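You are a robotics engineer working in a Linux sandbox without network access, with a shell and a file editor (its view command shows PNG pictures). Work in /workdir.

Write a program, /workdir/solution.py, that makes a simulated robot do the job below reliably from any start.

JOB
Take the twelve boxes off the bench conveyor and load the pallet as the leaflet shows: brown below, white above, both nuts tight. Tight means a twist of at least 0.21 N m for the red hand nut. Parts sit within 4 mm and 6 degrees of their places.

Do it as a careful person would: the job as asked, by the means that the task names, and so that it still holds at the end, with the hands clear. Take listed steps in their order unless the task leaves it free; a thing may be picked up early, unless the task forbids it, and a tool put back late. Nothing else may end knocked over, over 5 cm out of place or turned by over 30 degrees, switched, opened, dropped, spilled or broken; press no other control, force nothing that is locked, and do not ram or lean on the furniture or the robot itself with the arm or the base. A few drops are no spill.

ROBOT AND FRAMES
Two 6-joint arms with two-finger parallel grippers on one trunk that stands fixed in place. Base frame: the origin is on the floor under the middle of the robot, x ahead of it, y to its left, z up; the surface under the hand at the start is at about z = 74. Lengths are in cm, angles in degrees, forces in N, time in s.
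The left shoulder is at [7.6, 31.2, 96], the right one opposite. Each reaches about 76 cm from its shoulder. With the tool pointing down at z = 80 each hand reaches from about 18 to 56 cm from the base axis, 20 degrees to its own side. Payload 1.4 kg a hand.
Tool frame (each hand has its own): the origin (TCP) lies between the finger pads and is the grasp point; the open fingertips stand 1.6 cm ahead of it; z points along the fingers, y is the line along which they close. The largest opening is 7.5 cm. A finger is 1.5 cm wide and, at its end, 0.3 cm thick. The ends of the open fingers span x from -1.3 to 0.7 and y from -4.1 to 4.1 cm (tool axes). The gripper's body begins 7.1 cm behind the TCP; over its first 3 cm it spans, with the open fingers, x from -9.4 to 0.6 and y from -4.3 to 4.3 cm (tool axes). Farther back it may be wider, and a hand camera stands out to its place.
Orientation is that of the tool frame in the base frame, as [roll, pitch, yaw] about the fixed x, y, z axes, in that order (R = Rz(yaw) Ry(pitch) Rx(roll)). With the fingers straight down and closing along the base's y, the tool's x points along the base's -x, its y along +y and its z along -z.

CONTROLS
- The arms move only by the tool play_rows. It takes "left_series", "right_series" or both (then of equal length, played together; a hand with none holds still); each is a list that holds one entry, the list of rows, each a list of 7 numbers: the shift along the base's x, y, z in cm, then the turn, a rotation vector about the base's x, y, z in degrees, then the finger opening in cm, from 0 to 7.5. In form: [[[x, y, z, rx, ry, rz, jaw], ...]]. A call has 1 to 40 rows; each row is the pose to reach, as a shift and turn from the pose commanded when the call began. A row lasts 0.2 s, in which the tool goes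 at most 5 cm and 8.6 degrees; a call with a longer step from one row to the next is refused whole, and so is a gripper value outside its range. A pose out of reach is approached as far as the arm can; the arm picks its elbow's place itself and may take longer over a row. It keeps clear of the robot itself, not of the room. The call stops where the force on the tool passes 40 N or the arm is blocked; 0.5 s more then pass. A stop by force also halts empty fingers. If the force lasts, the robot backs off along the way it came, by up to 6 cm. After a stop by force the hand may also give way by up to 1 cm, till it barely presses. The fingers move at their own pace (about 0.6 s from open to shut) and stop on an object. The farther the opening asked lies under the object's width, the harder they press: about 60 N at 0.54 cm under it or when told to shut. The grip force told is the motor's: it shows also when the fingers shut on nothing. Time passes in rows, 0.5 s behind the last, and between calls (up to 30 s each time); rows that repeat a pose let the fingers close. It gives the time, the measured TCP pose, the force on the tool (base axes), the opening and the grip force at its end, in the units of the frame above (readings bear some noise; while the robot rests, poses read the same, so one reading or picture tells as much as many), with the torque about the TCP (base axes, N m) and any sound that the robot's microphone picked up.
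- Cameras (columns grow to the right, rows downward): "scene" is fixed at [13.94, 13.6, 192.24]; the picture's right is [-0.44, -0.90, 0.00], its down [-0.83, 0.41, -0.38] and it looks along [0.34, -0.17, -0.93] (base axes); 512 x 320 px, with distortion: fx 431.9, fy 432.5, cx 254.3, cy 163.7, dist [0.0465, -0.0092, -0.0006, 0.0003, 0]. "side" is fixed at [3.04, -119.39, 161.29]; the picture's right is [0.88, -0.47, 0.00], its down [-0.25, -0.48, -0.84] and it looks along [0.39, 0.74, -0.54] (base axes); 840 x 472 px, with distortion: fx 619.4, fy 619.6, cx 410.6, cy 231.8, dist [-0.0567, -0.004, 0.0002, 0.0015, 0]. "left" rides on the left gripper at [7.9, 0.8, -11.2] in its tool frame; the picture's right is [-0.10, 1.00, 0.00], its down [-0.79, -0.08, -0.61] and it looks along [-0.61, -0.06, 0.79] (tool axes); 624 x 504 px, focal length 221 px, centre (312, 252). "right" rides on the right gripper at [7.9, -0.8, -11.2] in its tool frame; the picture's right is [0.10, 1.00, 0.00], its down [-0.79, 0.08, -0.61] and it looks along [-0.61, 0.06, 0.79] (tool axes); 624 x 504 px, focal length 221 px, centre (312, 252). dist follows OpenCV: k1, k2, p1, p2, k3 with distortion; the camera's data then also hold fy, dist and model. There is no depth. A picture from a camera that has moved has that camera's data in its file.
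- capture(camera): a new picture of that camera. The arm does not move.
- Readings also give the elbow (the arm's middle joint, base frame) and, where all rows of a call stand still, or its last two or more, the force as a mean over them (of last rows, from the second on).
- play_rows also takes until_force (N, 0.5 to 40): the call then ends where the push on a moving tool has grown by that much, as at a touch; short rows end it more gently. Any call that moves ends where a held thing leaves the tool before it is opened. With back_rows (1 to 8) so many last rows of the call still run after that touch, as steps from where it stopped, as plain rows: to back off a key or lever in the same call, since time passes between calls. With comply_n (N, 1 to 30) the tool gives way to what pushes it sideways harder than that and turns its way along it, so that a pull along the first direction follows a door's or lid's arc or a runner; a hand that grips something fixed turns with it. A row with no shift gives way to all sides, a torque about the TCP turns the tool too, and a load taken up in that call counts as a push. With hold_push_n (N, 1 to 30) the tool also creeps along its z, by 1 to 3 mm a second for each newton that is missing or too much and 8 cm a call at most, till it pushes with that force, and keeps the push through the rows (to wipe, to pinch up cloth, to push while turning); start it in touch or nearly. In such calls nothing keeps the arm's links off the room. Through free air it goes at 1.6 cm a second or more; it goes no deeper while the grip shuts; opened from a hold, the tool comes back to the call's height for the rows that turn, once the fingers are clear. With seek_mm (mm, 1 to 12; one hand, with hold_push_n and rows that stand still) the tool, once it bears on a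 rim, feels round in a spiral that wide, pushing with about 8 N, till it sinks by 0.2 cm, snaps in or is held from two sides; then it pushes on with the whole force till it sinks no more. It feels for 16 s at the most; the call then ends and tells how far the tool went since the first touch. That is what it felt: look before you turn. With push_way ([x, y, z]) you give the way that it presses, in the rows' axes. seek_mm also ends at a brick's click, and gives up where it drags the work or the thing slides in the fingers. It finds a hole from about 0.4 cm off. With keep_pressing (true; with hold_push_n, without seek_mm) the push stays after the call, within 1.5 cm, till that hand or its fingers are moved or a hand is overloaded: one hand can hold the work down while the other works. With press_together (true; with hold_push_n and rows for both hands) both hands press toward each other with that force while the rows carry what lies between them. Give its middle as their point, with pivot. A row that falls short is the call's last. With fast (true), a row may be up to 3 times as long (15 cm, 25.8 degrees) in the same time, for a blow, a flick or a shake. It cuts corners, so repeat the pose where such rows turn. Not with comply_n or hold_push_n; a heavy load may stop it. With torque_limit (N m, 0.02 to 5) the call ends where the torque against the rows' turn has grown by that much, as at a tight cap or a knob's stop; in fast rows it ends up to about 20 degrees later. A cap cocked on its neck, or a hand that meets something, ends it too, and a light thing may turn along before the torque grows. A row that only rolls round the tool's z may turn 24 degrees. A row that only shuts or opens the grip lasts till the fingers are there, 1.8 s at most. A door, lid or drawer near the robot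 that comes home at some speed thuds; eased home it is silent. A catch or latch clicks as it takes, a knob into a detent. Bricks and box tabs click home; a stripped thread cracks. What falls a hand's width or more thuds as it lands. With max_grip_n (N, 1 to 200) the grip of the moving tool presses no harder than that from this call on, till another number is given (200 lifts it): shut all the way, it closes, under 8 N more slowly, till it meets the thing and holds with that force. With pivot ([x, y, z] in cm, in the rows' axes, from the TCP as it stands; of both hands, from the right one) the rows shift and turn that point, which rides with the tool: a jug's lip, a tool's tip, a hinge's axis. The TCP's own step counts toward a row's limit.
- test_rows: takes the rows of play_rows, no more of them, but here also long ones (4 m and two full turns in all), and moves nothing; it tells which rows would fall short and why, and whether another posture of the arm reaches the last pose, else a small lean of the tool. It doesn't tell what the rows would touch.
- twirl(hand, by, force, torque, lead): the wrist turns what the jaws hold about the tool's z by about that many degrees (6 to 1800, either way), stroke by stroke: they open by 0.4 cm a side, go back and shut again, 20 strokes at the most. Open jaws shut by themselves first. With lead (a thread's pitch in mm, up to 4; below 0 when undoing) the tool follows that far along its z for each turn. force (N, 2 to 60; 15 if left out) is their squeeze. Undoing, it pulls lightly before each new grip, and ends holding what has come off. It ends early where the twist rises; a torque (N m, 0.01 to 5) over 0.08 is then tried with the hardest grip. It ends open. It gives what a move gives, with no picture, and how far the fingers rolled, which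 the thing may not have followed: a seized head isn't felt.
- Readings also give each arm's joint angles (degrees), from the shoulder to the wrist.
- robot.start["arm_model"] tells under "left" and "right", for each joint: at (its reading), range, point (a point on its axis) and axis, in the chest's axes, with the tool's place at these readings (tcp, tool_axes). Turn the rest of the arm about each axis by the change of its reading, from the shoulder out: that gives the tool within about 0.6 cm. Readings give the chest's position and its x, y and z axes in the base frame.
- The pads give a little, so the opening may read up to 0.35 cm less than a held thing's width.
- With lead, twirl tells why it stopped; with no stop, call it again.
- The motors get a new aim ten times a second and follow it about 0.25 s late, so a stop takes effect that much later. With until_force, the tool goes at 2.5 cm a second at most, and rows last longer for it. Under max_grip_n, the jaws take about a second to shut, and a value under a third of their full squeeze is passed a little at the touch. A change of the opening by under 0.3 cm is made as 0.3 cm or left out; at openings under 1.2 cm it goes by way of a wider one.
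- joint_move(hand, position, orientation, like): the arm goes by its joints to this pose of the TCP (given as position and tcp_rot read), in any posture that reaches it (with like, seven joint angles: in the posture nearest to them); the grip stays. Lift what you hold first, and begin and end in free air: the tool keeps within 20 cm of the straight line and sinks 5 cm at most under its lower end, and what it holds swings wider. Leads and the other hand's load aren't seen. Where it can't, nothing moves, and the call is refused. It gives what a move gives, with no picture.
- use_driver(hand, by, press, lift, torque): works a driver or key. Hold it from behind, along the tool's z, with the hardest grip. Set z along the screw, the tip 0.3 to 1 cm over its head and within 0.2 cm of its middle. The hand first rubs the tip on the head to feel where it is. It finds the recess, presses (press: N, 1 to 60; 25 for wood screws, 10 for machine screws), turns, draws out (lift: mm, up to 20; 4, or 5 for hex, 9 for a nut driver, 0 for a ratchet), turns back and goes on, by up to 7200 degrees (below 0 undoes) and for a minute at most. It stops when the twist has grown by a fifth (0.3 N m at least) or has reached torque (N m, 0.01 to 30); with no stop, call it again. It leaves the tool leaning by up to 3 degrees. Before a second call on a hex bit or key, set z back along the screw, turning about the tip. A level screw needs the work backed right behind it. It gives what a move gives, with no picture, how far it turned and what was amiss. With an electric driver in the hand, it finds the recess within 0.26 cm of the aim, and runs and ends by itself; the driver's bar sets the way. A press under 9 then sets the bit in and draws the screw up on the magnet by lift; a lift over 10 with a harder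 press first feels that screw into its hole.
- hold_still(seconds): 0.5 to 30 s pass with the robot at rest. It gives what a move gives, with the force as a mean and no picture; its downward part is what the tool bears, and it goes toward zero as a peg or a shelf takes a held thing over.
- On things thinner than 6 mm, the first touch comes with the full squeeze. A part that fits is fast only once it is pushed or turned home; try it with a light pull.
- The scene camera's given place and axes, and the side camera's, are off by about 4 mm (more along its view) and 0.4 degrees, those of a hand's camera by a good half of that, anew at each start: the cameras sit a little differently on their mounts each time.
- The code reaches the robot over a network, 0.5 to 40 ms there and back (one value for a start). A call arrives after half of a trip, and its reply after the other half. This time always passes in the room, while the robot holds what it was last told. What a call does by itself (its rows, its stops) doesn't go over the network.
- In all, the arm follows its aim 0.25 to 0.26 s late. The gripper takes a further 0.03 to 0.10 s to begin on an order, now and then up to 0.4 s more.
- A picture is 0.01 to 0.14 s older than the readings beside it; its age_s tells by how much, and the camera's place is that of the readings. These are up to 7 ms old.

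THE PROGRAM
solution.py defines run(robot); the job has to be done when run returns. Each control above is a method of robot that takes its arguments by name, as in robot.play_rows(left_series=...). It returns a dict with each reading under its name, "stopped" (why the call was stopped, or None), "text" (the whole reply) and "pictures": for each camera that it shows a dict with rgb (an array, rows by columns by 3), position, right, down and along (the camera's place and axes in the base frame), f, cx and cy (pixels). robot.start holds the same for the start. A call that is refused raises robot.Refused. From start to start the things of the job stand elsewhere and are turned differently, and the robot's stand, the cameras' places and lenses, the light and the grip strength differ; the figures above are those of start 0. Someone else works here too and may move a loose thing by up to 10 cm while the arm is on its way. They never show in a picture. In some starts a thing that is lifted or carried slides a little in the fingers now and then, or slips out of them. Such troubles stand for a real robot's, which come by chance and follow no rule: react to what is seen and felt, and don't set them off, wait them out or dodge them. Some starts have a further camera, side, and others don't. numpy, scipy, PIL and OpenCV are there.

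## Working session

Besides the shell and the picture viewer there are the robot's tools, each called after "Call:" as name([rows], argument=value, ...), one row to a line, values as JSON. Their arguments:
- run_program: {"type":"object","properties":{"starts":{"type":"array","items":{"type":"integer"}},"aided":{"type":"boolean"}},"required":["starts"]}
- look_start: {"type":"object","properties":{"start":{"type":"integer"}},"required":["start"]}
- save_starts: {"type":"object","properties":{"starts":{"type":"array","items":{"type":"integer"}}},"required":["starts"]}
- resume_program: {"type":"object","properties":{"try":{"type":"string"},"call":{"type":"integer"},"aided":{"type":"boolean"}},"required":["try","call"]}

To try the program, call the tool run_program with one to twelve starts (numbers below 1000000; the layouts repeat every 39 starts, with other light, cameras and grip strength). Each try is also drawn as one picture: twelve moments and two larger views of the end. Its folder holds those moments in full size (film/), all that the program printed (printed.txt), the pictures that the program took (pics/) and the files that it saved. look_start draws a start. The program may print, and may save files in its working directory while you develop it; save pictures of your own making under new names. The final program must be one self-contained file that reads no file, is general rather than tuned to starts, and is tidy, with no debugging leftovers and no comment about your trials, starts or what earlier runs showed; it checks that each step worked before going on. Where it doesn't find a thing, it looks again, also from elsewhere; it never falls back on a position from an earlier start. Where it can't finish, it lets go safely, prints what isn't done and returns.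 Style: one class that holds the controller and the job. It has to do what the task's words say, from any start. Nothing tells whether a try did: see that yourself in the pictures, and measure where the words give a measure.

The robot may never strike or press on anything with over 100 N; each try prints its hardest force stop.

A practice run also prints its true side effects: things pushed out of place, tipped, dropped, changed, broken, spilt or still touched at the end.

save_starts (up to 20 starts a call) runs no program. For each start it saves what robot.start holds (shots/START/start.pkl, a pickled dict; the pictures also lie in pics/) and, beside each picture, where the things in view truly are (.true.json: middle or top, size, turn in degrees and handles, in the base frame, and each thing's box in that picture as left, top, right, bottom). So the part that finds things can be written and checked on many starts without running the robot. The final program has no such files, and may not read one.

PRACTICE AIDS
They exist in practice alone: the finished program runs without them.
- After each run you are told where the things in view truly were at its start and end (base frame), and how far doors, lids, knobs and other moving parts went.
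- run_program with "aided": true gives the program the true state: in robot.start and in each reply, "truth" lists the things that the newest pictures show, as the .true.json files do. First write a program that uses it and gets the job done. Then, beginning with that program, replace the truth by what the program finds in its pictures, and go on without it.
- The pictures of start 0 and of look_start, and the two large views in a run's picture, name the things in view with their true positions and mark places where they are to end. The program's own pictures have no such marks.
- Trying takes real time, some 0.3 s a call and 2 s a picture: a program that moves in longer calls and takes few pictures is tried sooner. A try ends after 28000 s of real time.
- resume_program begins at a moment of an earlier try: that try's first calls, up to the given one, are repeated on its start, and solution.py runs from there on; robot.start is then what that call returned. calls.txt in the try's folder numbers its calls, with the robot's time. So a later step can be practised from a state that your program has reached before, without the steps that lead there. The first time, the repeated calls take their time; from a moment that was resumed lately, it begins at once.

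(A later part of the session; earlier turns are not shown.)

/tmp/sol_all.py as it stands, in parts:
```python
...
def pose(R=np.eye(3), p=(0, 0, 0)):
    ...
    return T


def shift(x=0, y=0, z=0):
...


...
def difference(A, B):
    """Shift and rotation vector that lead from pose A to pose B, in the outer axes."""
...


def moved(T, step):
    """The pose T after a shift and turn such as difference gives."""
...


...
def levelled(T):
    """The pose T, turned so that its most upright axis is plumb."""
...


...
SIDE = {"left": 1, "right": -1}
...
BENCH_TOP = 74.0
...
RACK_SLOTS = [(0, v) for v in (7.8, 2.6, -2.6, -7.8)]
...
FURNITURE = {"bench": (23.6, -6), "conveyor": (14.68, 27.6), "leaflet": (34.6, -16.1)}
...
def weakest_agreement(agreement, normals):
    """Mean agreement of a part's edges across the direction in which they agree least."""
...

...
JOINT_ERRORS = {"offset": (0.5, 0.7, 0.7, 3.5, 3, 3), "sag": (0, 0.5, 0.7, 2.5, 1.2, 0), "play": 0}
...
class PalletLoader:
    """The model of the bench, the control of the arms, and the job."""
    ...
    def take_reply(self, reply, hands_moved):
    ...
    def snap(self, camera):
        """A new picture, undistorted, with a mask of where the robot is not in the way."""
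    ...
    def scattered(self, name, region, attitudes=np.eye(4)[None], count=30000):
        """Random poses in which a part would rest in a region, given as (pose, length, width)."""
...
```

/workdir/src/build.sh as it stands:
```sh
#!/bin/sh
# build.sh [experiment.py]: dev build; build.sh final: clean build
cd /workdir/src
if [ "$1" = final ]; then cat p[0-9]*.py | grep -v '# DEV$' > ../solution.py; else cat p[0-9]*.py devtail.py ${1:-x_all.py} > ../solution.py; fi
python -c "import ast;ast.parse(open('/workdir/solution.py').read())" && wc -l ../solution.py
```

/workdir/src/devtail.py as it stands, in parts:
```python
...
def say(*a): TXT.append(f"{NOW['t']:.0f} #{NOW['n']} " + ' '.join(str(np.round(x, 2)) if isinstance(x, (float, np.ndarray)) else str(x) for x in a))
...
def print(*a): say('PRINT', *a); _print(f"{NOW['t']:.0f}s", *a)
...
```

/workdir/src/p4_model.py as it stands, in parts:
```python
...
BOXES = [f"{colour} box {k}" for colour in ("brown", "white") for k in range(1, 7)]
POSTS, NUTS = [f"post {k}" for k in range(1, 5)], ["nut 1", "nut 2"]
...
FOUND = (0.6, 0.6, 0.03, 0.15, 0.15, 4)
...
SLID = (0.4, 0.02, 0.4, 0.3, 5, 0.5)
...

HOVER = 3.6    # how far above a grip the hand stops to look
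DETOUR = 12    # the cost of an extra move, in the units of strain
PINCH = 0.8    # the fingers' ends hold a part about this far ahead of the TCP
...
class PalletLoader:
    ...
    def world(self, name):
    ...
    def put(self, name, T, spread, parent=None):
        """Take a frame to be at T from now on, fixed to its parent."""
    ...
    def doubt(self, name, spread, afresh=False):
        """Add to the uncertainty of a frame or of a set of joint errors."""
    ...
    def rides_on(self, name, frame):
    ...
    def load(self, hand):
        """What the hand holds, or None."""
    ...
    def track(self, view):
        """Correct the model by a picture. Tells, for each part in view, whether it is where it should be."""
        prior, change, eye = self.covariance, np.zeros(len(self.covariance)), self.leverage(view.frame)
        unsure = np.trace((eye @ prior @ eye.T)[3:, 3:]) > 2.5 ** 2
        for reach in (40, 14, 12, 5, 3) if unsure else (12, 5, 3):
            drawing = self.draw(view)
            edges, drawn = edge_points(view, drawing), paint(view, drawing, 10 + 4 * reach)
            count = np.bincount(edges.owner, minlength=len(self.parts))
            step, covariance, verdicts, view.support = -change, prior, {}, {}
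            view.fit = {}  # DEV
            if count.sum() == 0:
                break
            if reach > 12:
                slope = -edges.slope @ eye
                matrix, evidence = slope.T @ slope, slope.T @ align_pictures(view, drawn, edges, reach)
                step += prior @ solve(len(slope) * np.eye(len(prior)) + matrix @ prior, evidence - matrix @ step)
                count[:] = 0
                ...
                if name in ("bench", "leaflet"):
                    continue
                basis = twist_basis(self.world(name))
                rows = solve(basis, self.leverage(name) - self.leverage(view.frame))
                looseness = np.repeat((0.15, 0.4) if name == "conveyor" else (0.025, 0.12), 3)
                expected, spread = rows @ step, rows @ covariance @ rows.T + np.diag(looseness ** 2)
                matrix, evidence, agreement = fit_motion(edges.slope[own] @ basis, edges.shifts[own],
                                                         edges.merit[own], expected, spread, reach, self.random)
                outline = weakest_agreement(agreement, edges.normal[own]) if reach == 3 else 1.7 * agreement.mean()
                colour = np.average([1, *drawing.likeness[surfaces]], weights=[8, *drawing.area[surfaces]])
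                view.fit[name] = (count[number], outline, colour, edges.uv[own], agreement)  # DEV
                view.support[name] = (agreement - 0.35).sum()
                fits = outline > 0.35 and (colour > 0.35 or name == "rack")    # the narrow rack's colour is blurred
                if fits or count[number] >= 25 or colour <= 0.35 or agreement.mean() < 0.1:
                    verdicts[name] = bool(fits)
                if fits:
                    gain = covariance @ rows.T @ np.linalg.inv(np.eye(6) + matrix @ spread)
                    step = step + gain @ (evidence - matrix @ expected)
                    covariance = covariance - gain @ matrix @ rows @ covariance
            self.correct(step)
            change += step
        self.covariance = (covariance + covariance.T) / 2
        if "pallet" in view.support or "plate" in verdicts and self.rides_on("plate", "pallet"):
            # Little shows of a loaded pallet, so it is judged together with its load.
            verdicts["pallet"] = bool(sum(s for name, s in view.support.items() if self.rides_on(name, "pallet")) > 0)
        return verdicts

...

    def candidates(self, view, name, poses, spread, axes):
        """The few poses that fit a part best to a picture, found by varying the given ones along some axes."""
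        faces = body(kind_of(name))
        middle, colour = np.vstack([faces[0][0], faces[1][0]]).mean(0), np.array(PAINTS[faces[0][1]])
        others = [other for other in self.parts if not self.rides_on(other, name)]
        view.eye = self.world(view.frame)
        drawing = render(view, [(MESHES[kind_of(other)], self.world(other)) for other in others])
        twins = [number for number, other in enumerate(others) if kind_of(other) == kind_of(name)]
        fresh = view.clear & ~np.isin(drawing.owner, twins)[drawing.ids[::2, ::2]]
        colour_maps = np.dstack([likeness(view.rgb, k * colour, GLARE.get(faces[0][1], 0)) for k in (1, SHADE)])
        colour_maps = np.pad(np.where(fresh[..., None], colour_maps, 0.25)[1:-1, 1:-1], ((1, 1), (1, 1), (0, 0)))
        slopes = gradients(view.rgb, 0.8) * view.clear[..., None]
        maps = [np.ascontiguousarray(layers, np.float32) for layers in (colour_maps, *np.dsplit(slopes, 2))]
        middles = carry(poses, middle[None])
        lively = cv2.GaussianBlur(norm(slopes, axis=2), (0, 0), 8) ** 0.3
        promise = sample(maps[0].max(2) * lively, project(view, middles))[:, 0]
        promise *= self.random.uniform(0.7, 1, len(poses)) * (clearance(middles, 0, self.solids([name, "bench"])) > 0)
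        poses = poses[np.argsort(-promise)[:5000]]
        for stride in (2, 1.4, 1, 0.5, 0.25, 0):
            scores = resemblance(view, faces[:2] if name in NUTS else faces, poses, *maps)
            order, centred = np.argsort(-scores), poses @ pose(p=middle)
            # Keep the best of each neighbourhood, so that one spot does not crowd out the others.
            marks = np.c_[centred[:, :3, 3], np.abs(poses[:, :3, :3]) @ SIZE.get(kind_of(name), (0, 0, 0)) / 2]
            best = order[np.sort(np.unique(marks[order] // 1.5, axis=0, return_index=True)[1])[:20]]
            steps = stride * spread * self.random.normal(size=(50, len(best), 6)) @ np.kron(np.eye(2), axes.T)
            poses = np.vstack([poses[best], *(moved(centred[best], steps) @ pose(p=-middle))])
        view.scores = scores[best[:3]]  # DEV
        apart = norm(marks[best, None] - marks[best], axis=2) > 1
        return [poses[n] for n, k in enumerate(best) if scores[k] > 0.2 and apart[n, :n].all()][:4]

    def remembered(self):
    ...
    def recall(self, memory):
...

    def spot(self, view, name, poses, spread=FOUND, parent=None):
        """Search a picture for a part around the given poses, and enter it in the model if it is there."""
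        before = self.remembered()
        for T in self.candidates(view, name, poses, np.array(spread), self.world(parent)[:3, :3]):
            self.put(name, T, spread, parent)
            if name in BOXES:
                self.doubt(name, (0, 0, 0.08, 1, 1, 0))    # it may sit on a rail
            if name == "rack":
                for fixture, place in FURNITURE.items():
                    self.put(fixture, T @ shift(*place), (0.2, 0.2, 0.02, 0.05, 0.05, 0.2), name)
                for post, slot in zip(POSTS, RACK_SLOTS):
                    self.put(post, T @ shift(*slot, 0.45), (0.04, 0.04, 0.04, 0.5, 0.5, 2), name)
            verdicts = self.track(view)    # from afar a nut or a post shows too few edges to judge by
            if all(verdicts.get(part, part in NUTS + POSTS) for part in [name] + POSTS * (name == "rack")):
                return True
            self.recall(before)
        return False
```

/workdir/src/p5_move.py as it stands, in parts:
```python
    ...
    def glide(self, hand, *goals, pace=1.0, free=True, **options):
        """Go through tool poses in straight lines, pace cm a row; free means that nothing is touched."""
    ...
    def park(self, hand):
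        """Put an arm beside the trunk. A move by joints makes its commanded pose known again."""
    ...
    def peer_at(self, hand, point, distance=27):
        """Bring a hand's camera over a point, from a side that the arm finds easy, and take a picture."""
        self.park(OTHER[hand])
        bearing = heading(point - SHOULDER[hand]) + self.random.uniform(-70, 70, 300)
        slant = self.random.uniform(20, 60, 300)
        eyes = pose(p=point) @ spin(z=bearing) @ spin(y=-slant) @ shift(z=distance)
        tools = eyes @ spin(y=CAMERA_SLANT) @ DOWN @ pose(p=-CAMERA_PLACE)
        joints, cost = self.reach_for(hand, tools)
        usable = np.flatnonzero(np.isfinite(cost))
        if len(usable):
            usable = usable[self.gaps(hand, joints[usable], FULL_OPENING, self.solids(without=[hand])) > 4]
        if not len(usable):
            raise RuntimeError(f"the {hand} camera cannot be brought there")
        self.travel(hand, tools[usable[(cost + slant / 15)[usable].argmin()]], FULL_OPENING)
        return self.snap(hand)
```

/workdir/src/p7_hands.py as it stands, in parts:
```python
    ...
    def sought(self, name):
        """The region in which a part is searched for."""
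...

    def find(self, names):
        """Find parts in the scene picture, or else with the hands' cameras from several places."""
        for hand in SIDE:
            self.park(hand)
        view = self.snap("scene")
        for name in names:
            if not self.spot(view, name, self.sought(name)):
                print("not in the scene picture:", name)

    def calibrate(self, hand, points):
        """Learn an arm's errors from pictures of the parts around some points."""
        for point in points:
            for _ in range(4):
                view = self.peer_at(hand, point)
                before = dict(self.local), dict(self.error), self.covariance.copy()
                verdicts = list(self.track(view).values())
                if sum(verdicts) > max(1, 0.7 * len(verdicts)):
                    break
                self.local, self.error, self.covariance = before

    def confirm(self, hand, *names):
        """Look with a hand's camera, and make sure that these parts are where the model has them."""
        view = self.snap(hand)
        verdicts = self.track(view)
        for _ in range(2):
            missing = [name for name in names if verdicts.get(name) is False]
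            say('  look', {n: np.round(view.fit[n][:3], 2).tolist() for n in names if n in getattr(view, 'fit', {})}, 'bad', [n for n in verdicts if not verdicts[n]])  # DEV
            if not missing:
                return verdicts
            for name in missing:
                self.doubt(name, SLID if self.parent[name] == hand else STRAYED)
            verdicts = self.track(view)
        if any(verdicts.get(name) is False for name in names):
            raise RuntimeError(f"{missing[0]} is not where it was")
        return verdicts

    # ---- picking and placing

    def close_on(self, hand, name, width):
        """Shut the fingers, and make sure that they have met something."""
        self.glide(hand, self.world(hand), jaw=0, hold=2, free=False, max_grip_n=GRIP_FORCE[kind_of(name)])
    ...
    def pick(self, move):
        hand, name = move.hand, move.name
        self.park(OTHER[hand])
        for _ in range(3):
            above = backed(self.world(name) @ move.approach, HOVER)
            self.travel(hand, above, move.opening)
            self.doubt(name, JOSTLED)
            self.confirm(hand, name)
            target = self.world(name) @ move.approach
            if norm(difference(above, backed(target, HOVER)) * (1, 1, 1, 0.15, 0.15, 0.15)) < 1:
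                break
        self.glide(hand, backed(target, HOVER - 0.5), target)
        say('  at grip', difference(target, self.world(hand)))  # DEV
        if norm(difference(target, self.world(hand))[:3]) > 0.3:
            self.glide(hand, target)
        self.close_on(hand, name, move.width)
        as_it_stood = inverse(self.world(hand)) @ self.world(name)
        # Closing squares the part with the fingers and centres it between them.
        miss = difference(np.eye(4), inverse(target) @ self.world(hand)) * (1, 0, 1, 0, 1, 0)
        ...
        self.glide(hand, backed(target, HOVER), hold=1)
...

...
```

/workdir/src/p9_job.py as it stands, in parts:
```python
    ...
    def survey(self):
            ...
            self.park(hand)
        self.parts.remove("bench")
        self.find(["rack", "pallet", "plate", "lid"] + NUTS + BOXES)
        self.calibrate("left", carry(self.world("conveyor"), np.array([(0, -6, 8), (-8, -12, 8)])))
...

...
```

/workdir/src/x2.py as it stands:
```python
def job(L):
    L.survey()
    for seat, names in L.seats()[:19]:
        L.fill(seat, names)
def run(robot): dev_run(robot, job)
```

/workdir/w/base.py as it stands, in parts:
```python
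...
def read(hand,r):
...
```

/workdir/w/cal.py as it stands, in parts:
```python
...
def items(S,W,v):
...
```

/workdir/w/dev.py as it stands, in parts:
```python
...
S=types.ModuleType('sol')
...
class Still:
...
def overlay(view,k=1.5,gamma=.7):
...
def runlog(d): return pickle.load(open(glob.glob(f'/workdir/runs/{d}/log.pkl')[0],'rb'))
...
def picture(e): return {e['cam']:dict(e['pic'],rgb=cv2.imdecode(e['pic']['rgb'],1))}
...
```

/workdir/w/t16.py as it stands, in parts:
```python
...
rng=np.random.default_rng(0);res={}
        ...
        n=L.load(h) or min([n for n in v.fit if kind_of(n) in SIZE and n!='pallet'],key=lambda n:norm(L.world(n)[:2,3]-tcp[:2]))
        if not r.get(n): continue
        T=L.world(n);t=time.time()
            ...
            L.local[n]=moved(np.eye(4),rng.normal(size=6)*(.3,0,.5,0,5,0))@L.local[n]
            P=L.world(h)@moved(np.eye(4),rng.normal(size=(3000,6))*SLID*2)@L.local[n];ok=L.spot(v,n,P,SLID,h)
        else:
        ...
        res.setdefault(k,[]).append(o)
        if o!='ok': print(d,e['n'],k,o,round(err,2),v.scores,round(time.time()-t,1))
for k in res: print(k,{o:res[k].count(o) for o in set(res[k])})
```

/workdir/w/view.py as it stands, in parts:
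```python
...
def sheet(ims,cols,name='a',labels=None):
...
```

View /workdir/w/a.png

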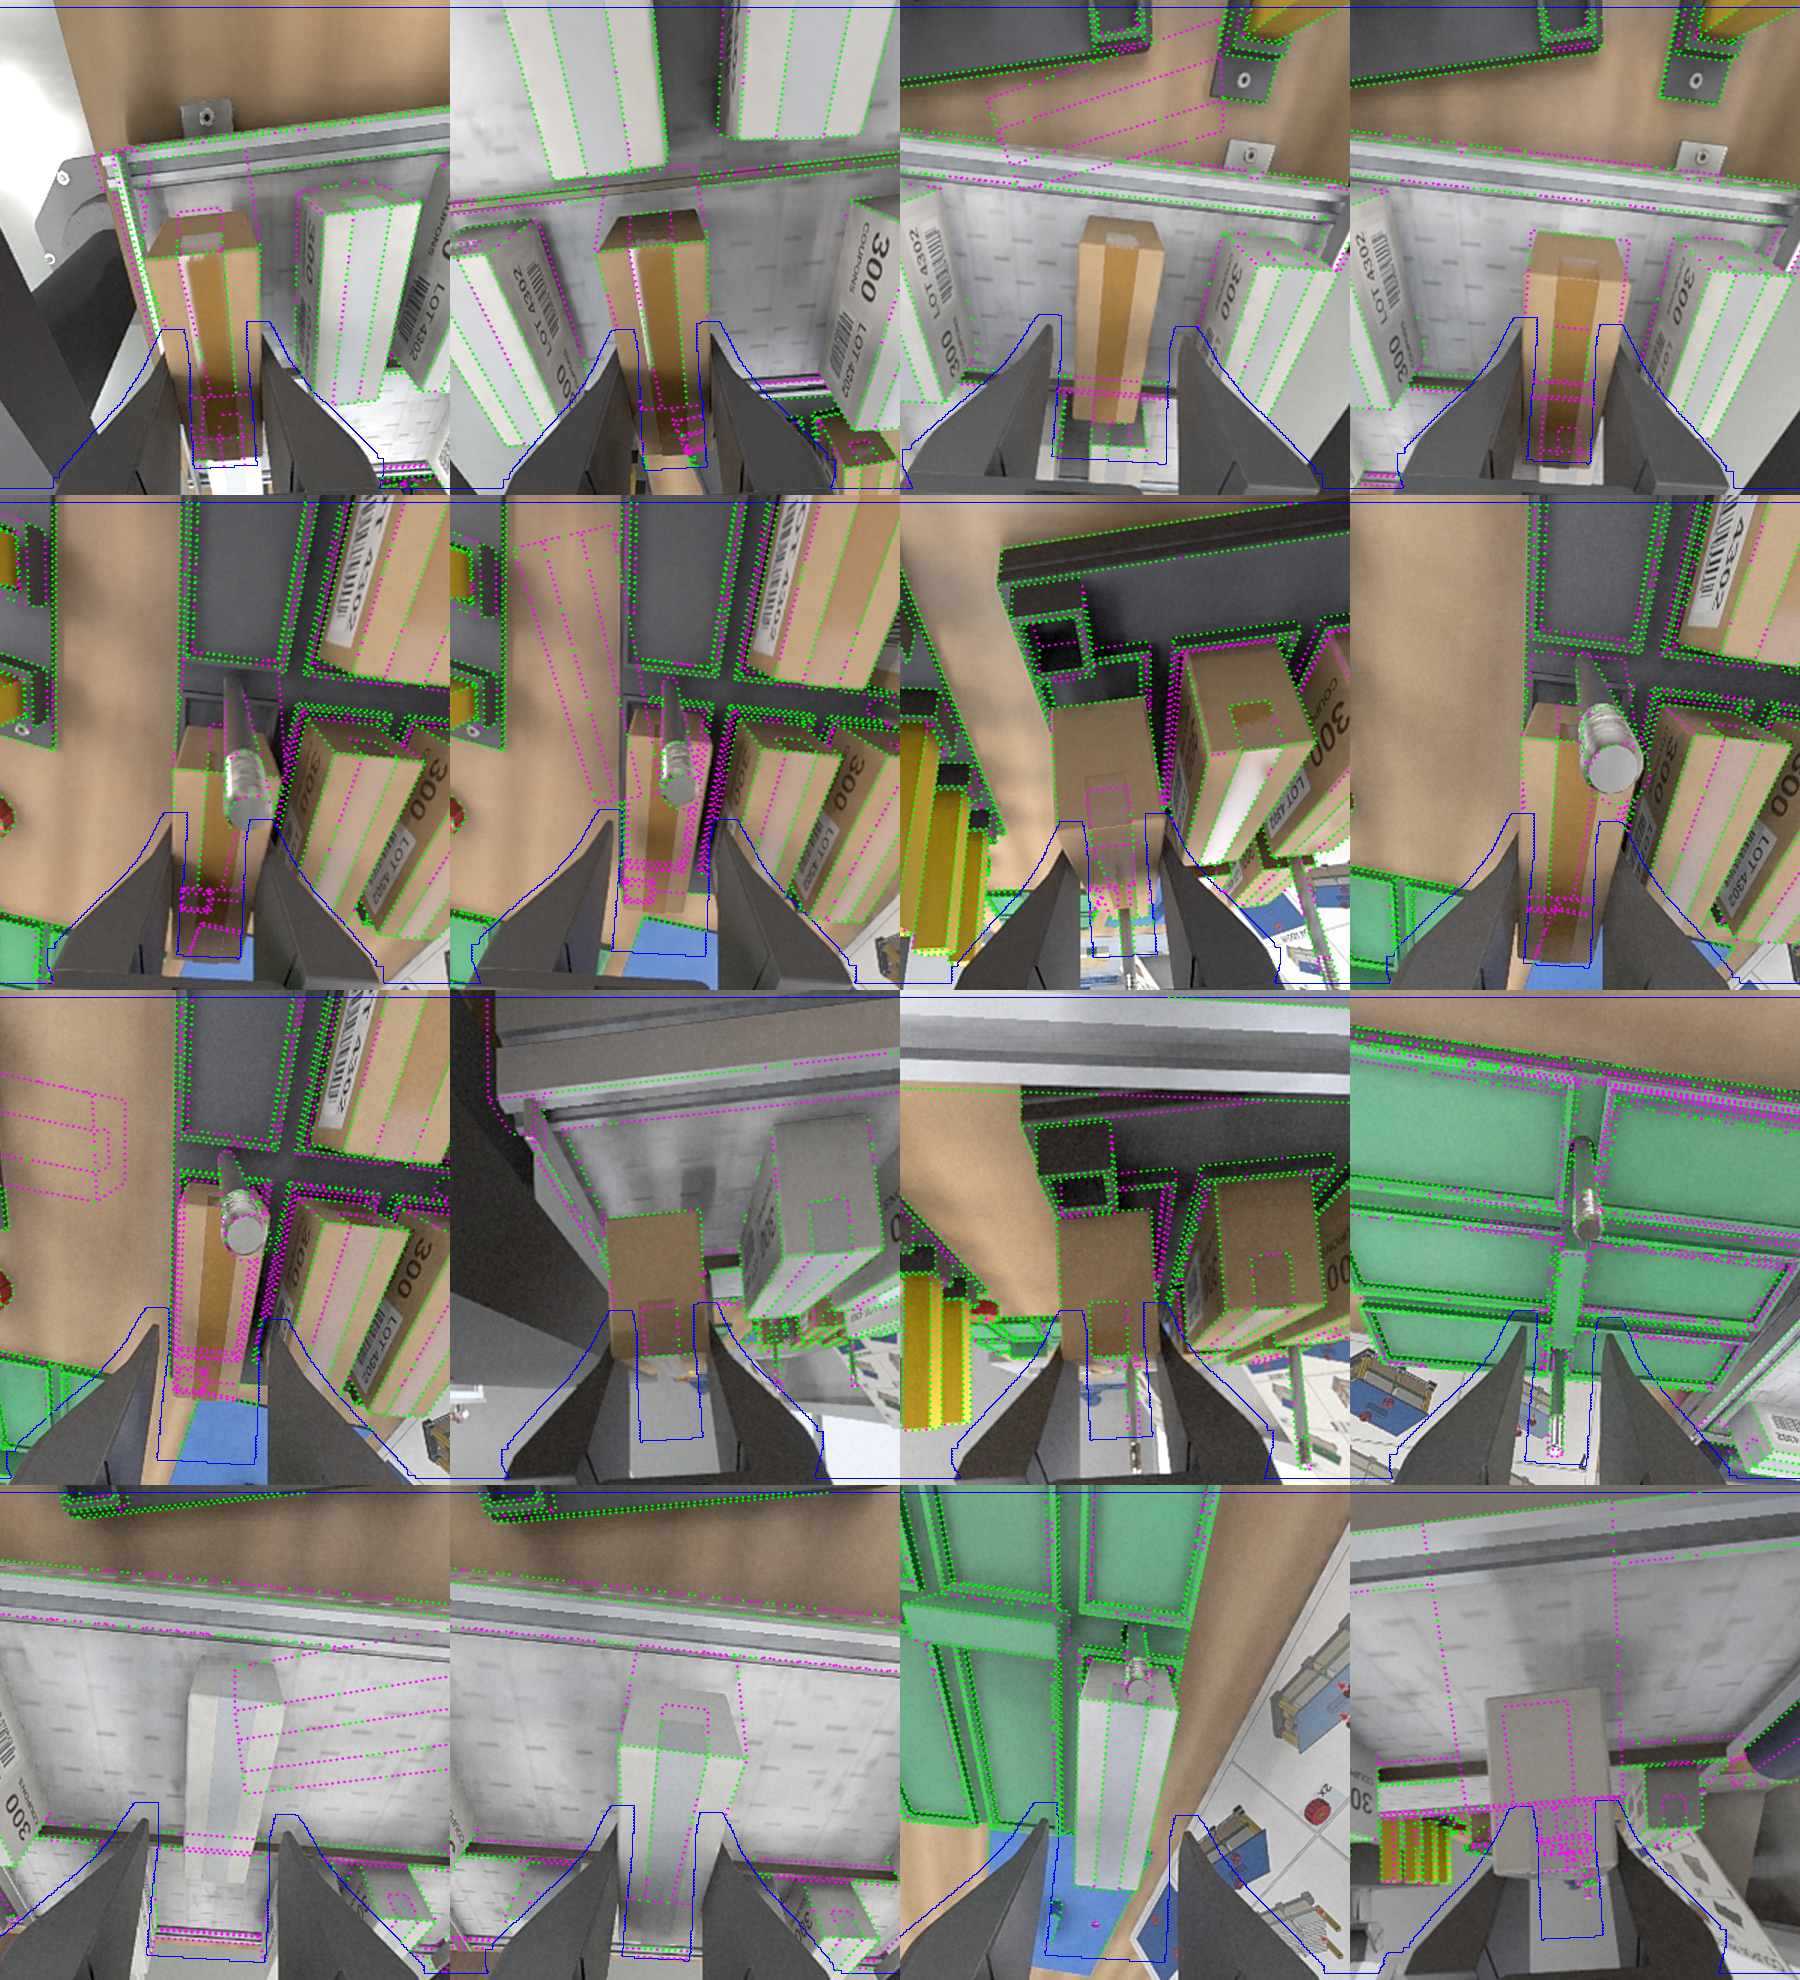

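```bash
cd /workdir/src && python - <<'E'
s=open('p4_model.py').read()
s=s.replace('''        """Correct the model by a picture. Tells, for each part in view, whether it is where it should be."""''','''        """Correct the model by a picture. Tells how well each part in view fits where the model has it."""''')
s=s.replace('''                fits = outline > 0.35 and (colour > 0.35 or name == "rack")    # the narrow rack's colour is blurred
                if fits or count[number] >= 25 or colour <= 0.35 or agreement.mean() < 0.1:
                    verdicts[name] = bool(fits)
                if fits:
''','''                fit = outline * (colour > 0.35 or name == "rack")    # the narrow rack's colour is blurred
                if not 0 < fit < FAIR or count[number] >= 25 or agreement.mean() < 0.1:
                    verdicts[name] = fit
                if fit > FAIR:
''')
s=s.replace('''        if "pallet" in view.support or "plate" in verdicts and self.rides_on("plate", "pallet"):
            # Little shows of a loaded pallet, so it is judged together with its load.
            verdicts["pallet"] = bool(sum(s for name, s in view.support.items() if self.rides_on(name, "pallet")) > 0)
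''','''        load = [name for name in verdicts if self.rides_on(name, "pallet")]
        if load:    # little shows of a loaded pallet, so it is judged together with its load
            verdicts["pallet"] = np.average([verdicts[name] for name in load],
                                            weights=[count[self.parts.index(name)] for name in load])
''')
s=s.replace("view.support[name] = (agreement - 0.35).sum()","view.support += (agreement - 0.5).sum()").replace("view.support = -change, prior, {}, {}","view.support = -change, prior, {}, 0")
a=s.index("    def spot(self")
s=s[:a]+'''    def best_fit(self, view, name, poses, spread, parent=None):
        """Try a part in several poses, and enter it where it fits a picture best. Tells how well."""
        before = self.remembered()
        best = Record(support=-np.inf, fit=0, memory=before)
        for T in poses:
            self.put(name, T, spread, parent)
            if name in BOXES and not parent:
                self.doubt(name, (0, 0, 0.08, 1, 1, 0))    # it may sit on a rail
            if name == "rack":
                for fixture, place in FURNITURE.items():
                    self.put(fixture, T @ shift(*place), (0.2, 0.2, 0.02, 0.05, 0.05, 0.2), name)
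                for post, slot in zip(POSTS, RACK_SLOTS):
                    self.put(post, T @ shift(*slot, 0.45), (0.04, 0.04, 0.04, 0.5, 0.5, 2), name)
            verdicts = self.track(view)
            if self.parent[view.frame] is None:    # from afar a nut or a post shows too few edges to judge by
                verdicts = dict.fromkeys(NUTS + POSTS, GOOD) | verdicts
            fit = min(verdicts.get(part, 0) for part in [name] + POSTS * (name == "rack"))
            if fit > FAIR and view.support > best.support:
                best = Record(support=view.support, fit=fit, memory=self.remembered())
            self.recall(before)
            if best.fit >= GOOD:
                break
        self.recall(best.memory)
        return best.fit

    def spot(self, view, name, poses, spread=FOUND):
        """Search a picture for a part around the given poses, and enter it in the model if it is there."""
        return self.best_fit(view, name, self.candidates(view, name, poses, np.array(spread)), spread)

'''
s=s.replace('''    def candidates(self, view, name, poses, spread, axes):
        """The few poses that fit a part best to a picture, found by varying the given ones along some axes."""''','''    def candidates(self, view, name, poses, spread):
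        """The few poses that fit a part best to a picture, found by varying the given ones."""''')
s=s.replace(" @ np.kron(np.eye(2), axes.T)","")
s=s.replace('''
HOVER = 3.6''','''
FAIR, GOOD = 0.35, 0.56    # fits of a part to a picture: it is probably there; it surely is
HOVER = 3.6''')
open('p4_model.py','w').write(s)
E
cd ../w; python - <<'E'
s=open('t16.py').read()
s=s.replace("P=L.world(h)@moved(np.eye(4),rng.normal(size=(3000,6))*SLID*2)@L.local[n];ok=L.spot(v,n,P,SLID,h)","P=L.world(h)@moved(np.eye(4),rng.normal(size=(12,6))*SLID*np.linspace(0,2,12)[:,None]**.5)@L.local[n];ok=L.best_fit(v,n,P,SLID,h)").replace("if not r.get(n)","if r.get(n,0)<FAIR or L.parent[n] in ('pallet','plate')").replace("v.scores,","round(ok,2),round(r[n],2),")
open('t16.py','w').write(s)
E
export OMP_NUM_THREADS=1 OPENBLAS_NUM_THREADS=1; time (python t16.py 014_start36 014_start5 > /tmp/o1 2>&1 & python t16.py 014_start9 014_start22; wait); cat /tmp/o1
```

```text
014_start9 76 ('held', 'brown') WRONG 0.32 0.46 0.49 2.9
('rest', 'brown') {'ok': 17}
('held', 'brown') {'ok': 30, 'WRONG': 1}
('rest', 'plate') {'ok': 1}
('held', 'plate') {'ok': 1}
('rest', 'white') {'ok': 2}
('held', 'white') {'ok': 2}
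014_start36 148 ('rest', 'white') miss 3.26 0 0.59 1.1
014_start36 165 ('rest', 'white') miss 4.31 0 0.62 1.4
014_start36 183 ('rest', 'white') miss 6.67 0 0.6 0.9
014_start36 216 ('rest', 'white') miss 6.32 0 0.57 0.9
014_start5 68 ('held', 'brown') WRONG 0.21 0.59 0.59 0.3
('rest', 'nut') {'ok': 1}
('rest', 'post') {'ok': 1}
('rest', 'brown') {'ok': 12}
('held', 'brown') {'ok': 22, 'WRONG': 1}
('rest', 'plate') {'ok': 1}
('held', 'plate') {'ok': 2}
('rest', 'white') {'ok': 1, 'miss': 4}
('held', 'white') {'ok': 8}
real	1m3.298s
user	1m55.600s
sys	0m2.426s
```

```bash
cd /workdir/src && python - <<'E'
s=open('p7_hands.py').read()
a=s.index("    def find(self, names)");b=s.index("    # ---- picking and placing")
s=s[:a]+'''    def find(self, names):
        """Find parts in the scene picture, or else with the hands' cameras from several places."""
        for hand in SIDE:
            self.park(hand)
        view = self.snap("scene")
        for name in names:
            if not self.spot(view, name, self.scattered(name, self.sought(name))):
                print("not in the scene picture:", name)

    def look(self, hand):
        """Correct the model by a picture of a hand's camera. If nothing fits, the arm's errors are to blame."""
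        def in_line(verdicts):
            fits = [fit > FAIR for name, fit in verdicts.items() if self.parent[name] in (None, "rack")]
            return len(fits) < 3 or np.mean(fits) > 0.5

        view, before = self.snap(hand), self.remembered()
        view.verdicts = self.track(view)
        if not in_line(view.verdicts):
            self.recall(before)
            self.doubt((hand, "offset"), np.array(JOINT_ERRORS["offset"]) / 2)
            view.verdicts = self.track(view)
            say('  REALIGN', in_line(view.verdicts))  # DEV
            if not in_line(view.verdicts):
                self.recall(before)
                raise RuntimeError(f"the {hand} camera does not see what it should")
        return view

    def calibrate(self, hand, points):
        """Learn an arm's errors from pictures of the parts around some points."""
        for point in points:
            for _ in range(4):
                try:
                    self.peer_at(hand, point)
                    break
                except RuntimeError as trouble:
                    print(trouble)

    def confirm(self, hand, *names):
        """Look with a hand's camera, and make sure where these parts are."""
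        view = self.look(hand)
        say('  look', {n: np.round(view.fit[n][:3], 2).tolist() for n in names if n in view.fit}, 'bad', [n for n in view.verdicts if view.verdicts[n] < FAIR])  # DEV
        for name in names:
            fit, T = view.verdicts.get(name, GOOD), self.world(name)
            if fit < GOOD and self.parent[name] == hand:
                slides = self.random.normal(size=(12, 6)) * SLID * np.linspace(0, 2, 12)[:, None] ** 0.5
                fit = self.best_fit(view, name, self.world(hand) @ moved(np.eye(4), slides) @ self.local[name], SLID, hand)
            elif fit < 0.45:
                nearby = self.scattered(name, (pose(p=T[:3, 3]), 24, 24), pose(levelled(T)[None, :3, :3]))
                fit = self.best_fit(view, name, [T] + self.candidates(view, name, nearby, np.array(FOUND)), FOUND, self.parent[name])
            say('  REFIT', name, fit, difference(T, self.world(name))) if fit != view.verdicts.get(name, GOOD) else None  # DEV
            if fit < FAIR:
                raise RuntimeError(f"{name} is not where it was")

'''+s[b:]
s=s.replace('''            self.glide(hand, target)
        self.close_on''','''            self.glide(hand, target)
        if norm(difference(target, self.world(hand))[:3]) > 0.7:
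            raise RuntimeError(f"the fingers do not get round {name}")
        self.close_on''')
open('p7_hands.py','w').write(s)
s=open('p5_move.py').read()
s=s.replace("        return self.snap(hand)\n","        return self.look(hand)\n")
open('p5_move.py','w').write(s)
s=open('p9_job.py').read()
s=s.replace('''        self.parts.remove("bench")
        self.find(["rack", "pallet", "plate", "lid"] + NUTS + BOXES)''','''        self.put("bench", shift(50, 0, BENCH_TOP), 0.1)
        self.find(["rack"])
        self.find(["pallet", "plate", "lid"] + NUTS + BOXES)''')
open('p9_job.py','w').write(s)
E
./build.sh x2.py; cd ../w; cat > t4.py <<'E'
from dev import *
S.say=lambda *a:0
for d in sys.argv[1:]:
    log=runlog(d);L=PalletLoader(Still(log[0]['reply']));L.put("bench", shift(50, 0, BENCH_TOP), 0.1);k=0
    for e in log:
        if e['kind']=='move': L.take_reply(e['reply'],SIDE);continue
        L.robot.pics=picture(e);v=L.snap(e['cam']);t=time.time();out=[];k+=1
        if k>5: break
        if e['cam']=='scene':
            for n in ['rack','pallet','plate','lid']+NUTS+BOXES:
                if n!='rack' and 'rack' not in L.parts or n in L.parts: break
                if n=='pallet': v=L.snap('scene')
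                r=L.spot(v,n,L.scattered(n,L.sought(n)));out.append(f"{n[:2]}{'' if r else '!'}{v.scores[0]:.2f}/{r:.2f}".replace('0.','.'))
        elif L.parts: out=[n+str(np.array(v.fit[n][:3])) for n,x in L.track(v).items() if x<FAIR]
        print(d,e['cam'],' '.join(out),round(time.time()-t,1))
E
python t4.py 010_start14 010_start20 010_start42 010_start36
```

```text
1461 ../solution.py
010_start14 scene ra.58/.69 pa.94/.42 pl.96/.41 li.98/.72 nu.55/.43 nu.51/.56 br.92/.72 br.91/.72 br.91/.68 br.90/.60 br.91/.57 br.87/.62 wh.96/.56 wh.95/.60 wh.95/.54 wh.93/.57 wh.94/.62 wh.94/.50 10.6
010_start14 right  0.5
010_start14 right  0.3
010_start14 left conveyor[534.     0.27   0.89] white box 5[142.     0.28   0.9 ] 0.6
010_start14 left conveyor[550.     0.21   0.73] white box 5[156.     0.34   0.93] 0.3
010_start20 scene ra.64/.67 pa.89/.54 pl!.12/.00 li.98/.74 nu.88/.76 nu.26/.73 br.84/.58 br.84/.62 br.80/.56 br.80/.35 br.80/.55 br.74/.50 wh.89/.58 wh.85/.52 wh.84/.55 wh.84/.63 wh.84/.53 wh.84/.54 11.6
010_start20 right  0.5
010_start20 right  0.1
010_start20 left conveyor[416.     0.12   0.88] brown box 6[115.     0.02   0.99] 0.5
010_start20 left conveyor[523.     0.28   0.94] 0.3
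010_start42 scene ra.67/.69 pa.94/.42 pl!.97/.00 li.99/.74 nu.81/.72 nu.71/.51 br.91/.65 br.89/.56 br.86/.58 br.89/.61 br.89/.41 br.78/.64 wh.93/.53 wh.93/.57 wh.93/.55 wh.93/.52 wh.93/.52 wh.79/.58 10.8
010_start42 right  0.5
010_start42 right  0.2
010_start42 left conveyor[527.     0.27   0.86] brown box 5[52.    0.13  0.36] 0.6
010_start42 left conveyor[529.     0.34   0.74] brown box 5[39.    0.14  0.94] 0.3
010_start36 scene ra.56/.65 pa.95/.47 pl!.80/.00 li.98/.66 nu.74/.66 nu.51/.63 br.93/.67 br.90/.69 br.93/.65 br.86/.66 br.85/.62 br.82/.61 wh.96/.62 wh.94/.63 wh.90/.52 wh.90/.59 wh.90/.51 wh.89/.42 8.7
010_start36 right  0.4
010_start36 right  0.2
010_start36 left conveyor[486.     0.14   0.71] brown box 6[126.     0.27   0.86] white box 4[105.     0.32   0.97] brown box 5[97.    0.25  0.95] brown box 3[63.    0.32  0.56] white box 2[43.    0.16  0.91] white box 3[39.    0.19  0.91] brown box 2[39.   0.3  0.7] brown box 1[14.    0.12  0.85] 0.5
```

```bash
cd /workdir/src && python - <<'E'
s=open('p4_model.py').read()
s=s.replace('''                outline = weakest_agreement(agreement, edges.normal[own]) if reach == 3 else 1.7 * agreement.mean()
''','''                telling = np.where(edges.beyond[own] == number, (edges.contrast[own] / 8).clip(0, 1) ** 2, 1)
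                outline = weakest_agreement(agreement, edges.normal[own] * telling[:, None] ** 0.5)
                if reach > 3 or name == "conveyor":
                    outline = 1.5 * np.average(agreement, weights=telling)
''')
open('p4_model.py','w').write(s)
E
cd ../w; cat >> t4.py <<'E'
        ims=globals().get('ims',[])+[overlay(v,1)]
sheet(ims[-12:],3)
E
python t4.py 010_start20 010_start42 010_start36
```

```text
010_start20 scene ra.64/.65 pa.87/.53 pl!.12/.00 li.98/.76 nu.88/.75 nu.26/.66 br.86/.56 br.84/.62 br.80/.56 br.81/.39 br.81/.53 br.75/.54 wh.89/.56 wh.86/.54 wh.85/.53 wh.85/.51 wh.82/.64 wh.82/.56 11.5
010_start20 right  0.4
010_start20 right  0.1
010_start20 left conveyor[419.     0.31   0.85] brown box 6[119.     0.32   0.89] white box 2[83.    0.33  0.67] brown box 4[78.    0.31  0.75] white box 3[63.    0.25  0.89] white box 4[27.    0.2   0.93] brown box 1[25.    0.34  0.59] 0.5
010_start20 left conveyor[522.     0.17   0.93] brown box 4[208.     0.07   0.79] white box 6[205.     0.16   0.78] white box 2[204.     0.12   0.92] brown box 5[161.     0.19   0.92] white box 4[134.     0.22   0.72] brown box 2[132.     0.19   0.81] white box 3[106.     0.3    0.77] white box 1[97.    0.3   0.97] brown box 1[84.    0.16  0.81] brown box 6[58.    0.21  0.85] 0.3
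010_start42 scene ra.67/.70 pa.94/.40 pl!.97/.00 li.99/.73 nu.81/.71 nu.70/.72 br.90/.64 br.86/.67 br.90/.61 br.90/.64 br.89/.49 br.85/.60 wh.92/.55 wh.92/.55 wh.93/.52 wh.89/.53 wh.89/.54 wh.84/.57 10.2
010_start42 right  0.5
010_start42 right nut 1[12.    0.53  0.26] 0.2
010_start42 left  0.6
010_start42 left  0.3
010_start36 scene ra.56/.65 pa.95/.48 pl!.80/.00 li.98/.67 nu.74/.66 nu.51/.63 br.93/.67 br.90/.69 br.93/.65 br.86/.66 br.85/.62 br.82/.61 wh.96/.62 wh.94/.63 wh.90/.52 wh.90/.59 wh.90/.51 wh.89/.42 8.9
010_start36 right  0.5
010_start36 right  0.2
010_start36 left brown box 6[133.     0.23   0.89] white box 4[106.     0.31   0.97] brown box 5[97.    0.35  0.95] brown box 3[63.    0.28  0.57] white box 2[44.    0.14  0.93] brown box 2[41.    0.25  0.71] white box 3[39.    0.17  0.91] brown box 1[14.    0.08  0.86] brown box 4[6.   0.07 1.  ] 0.5
```

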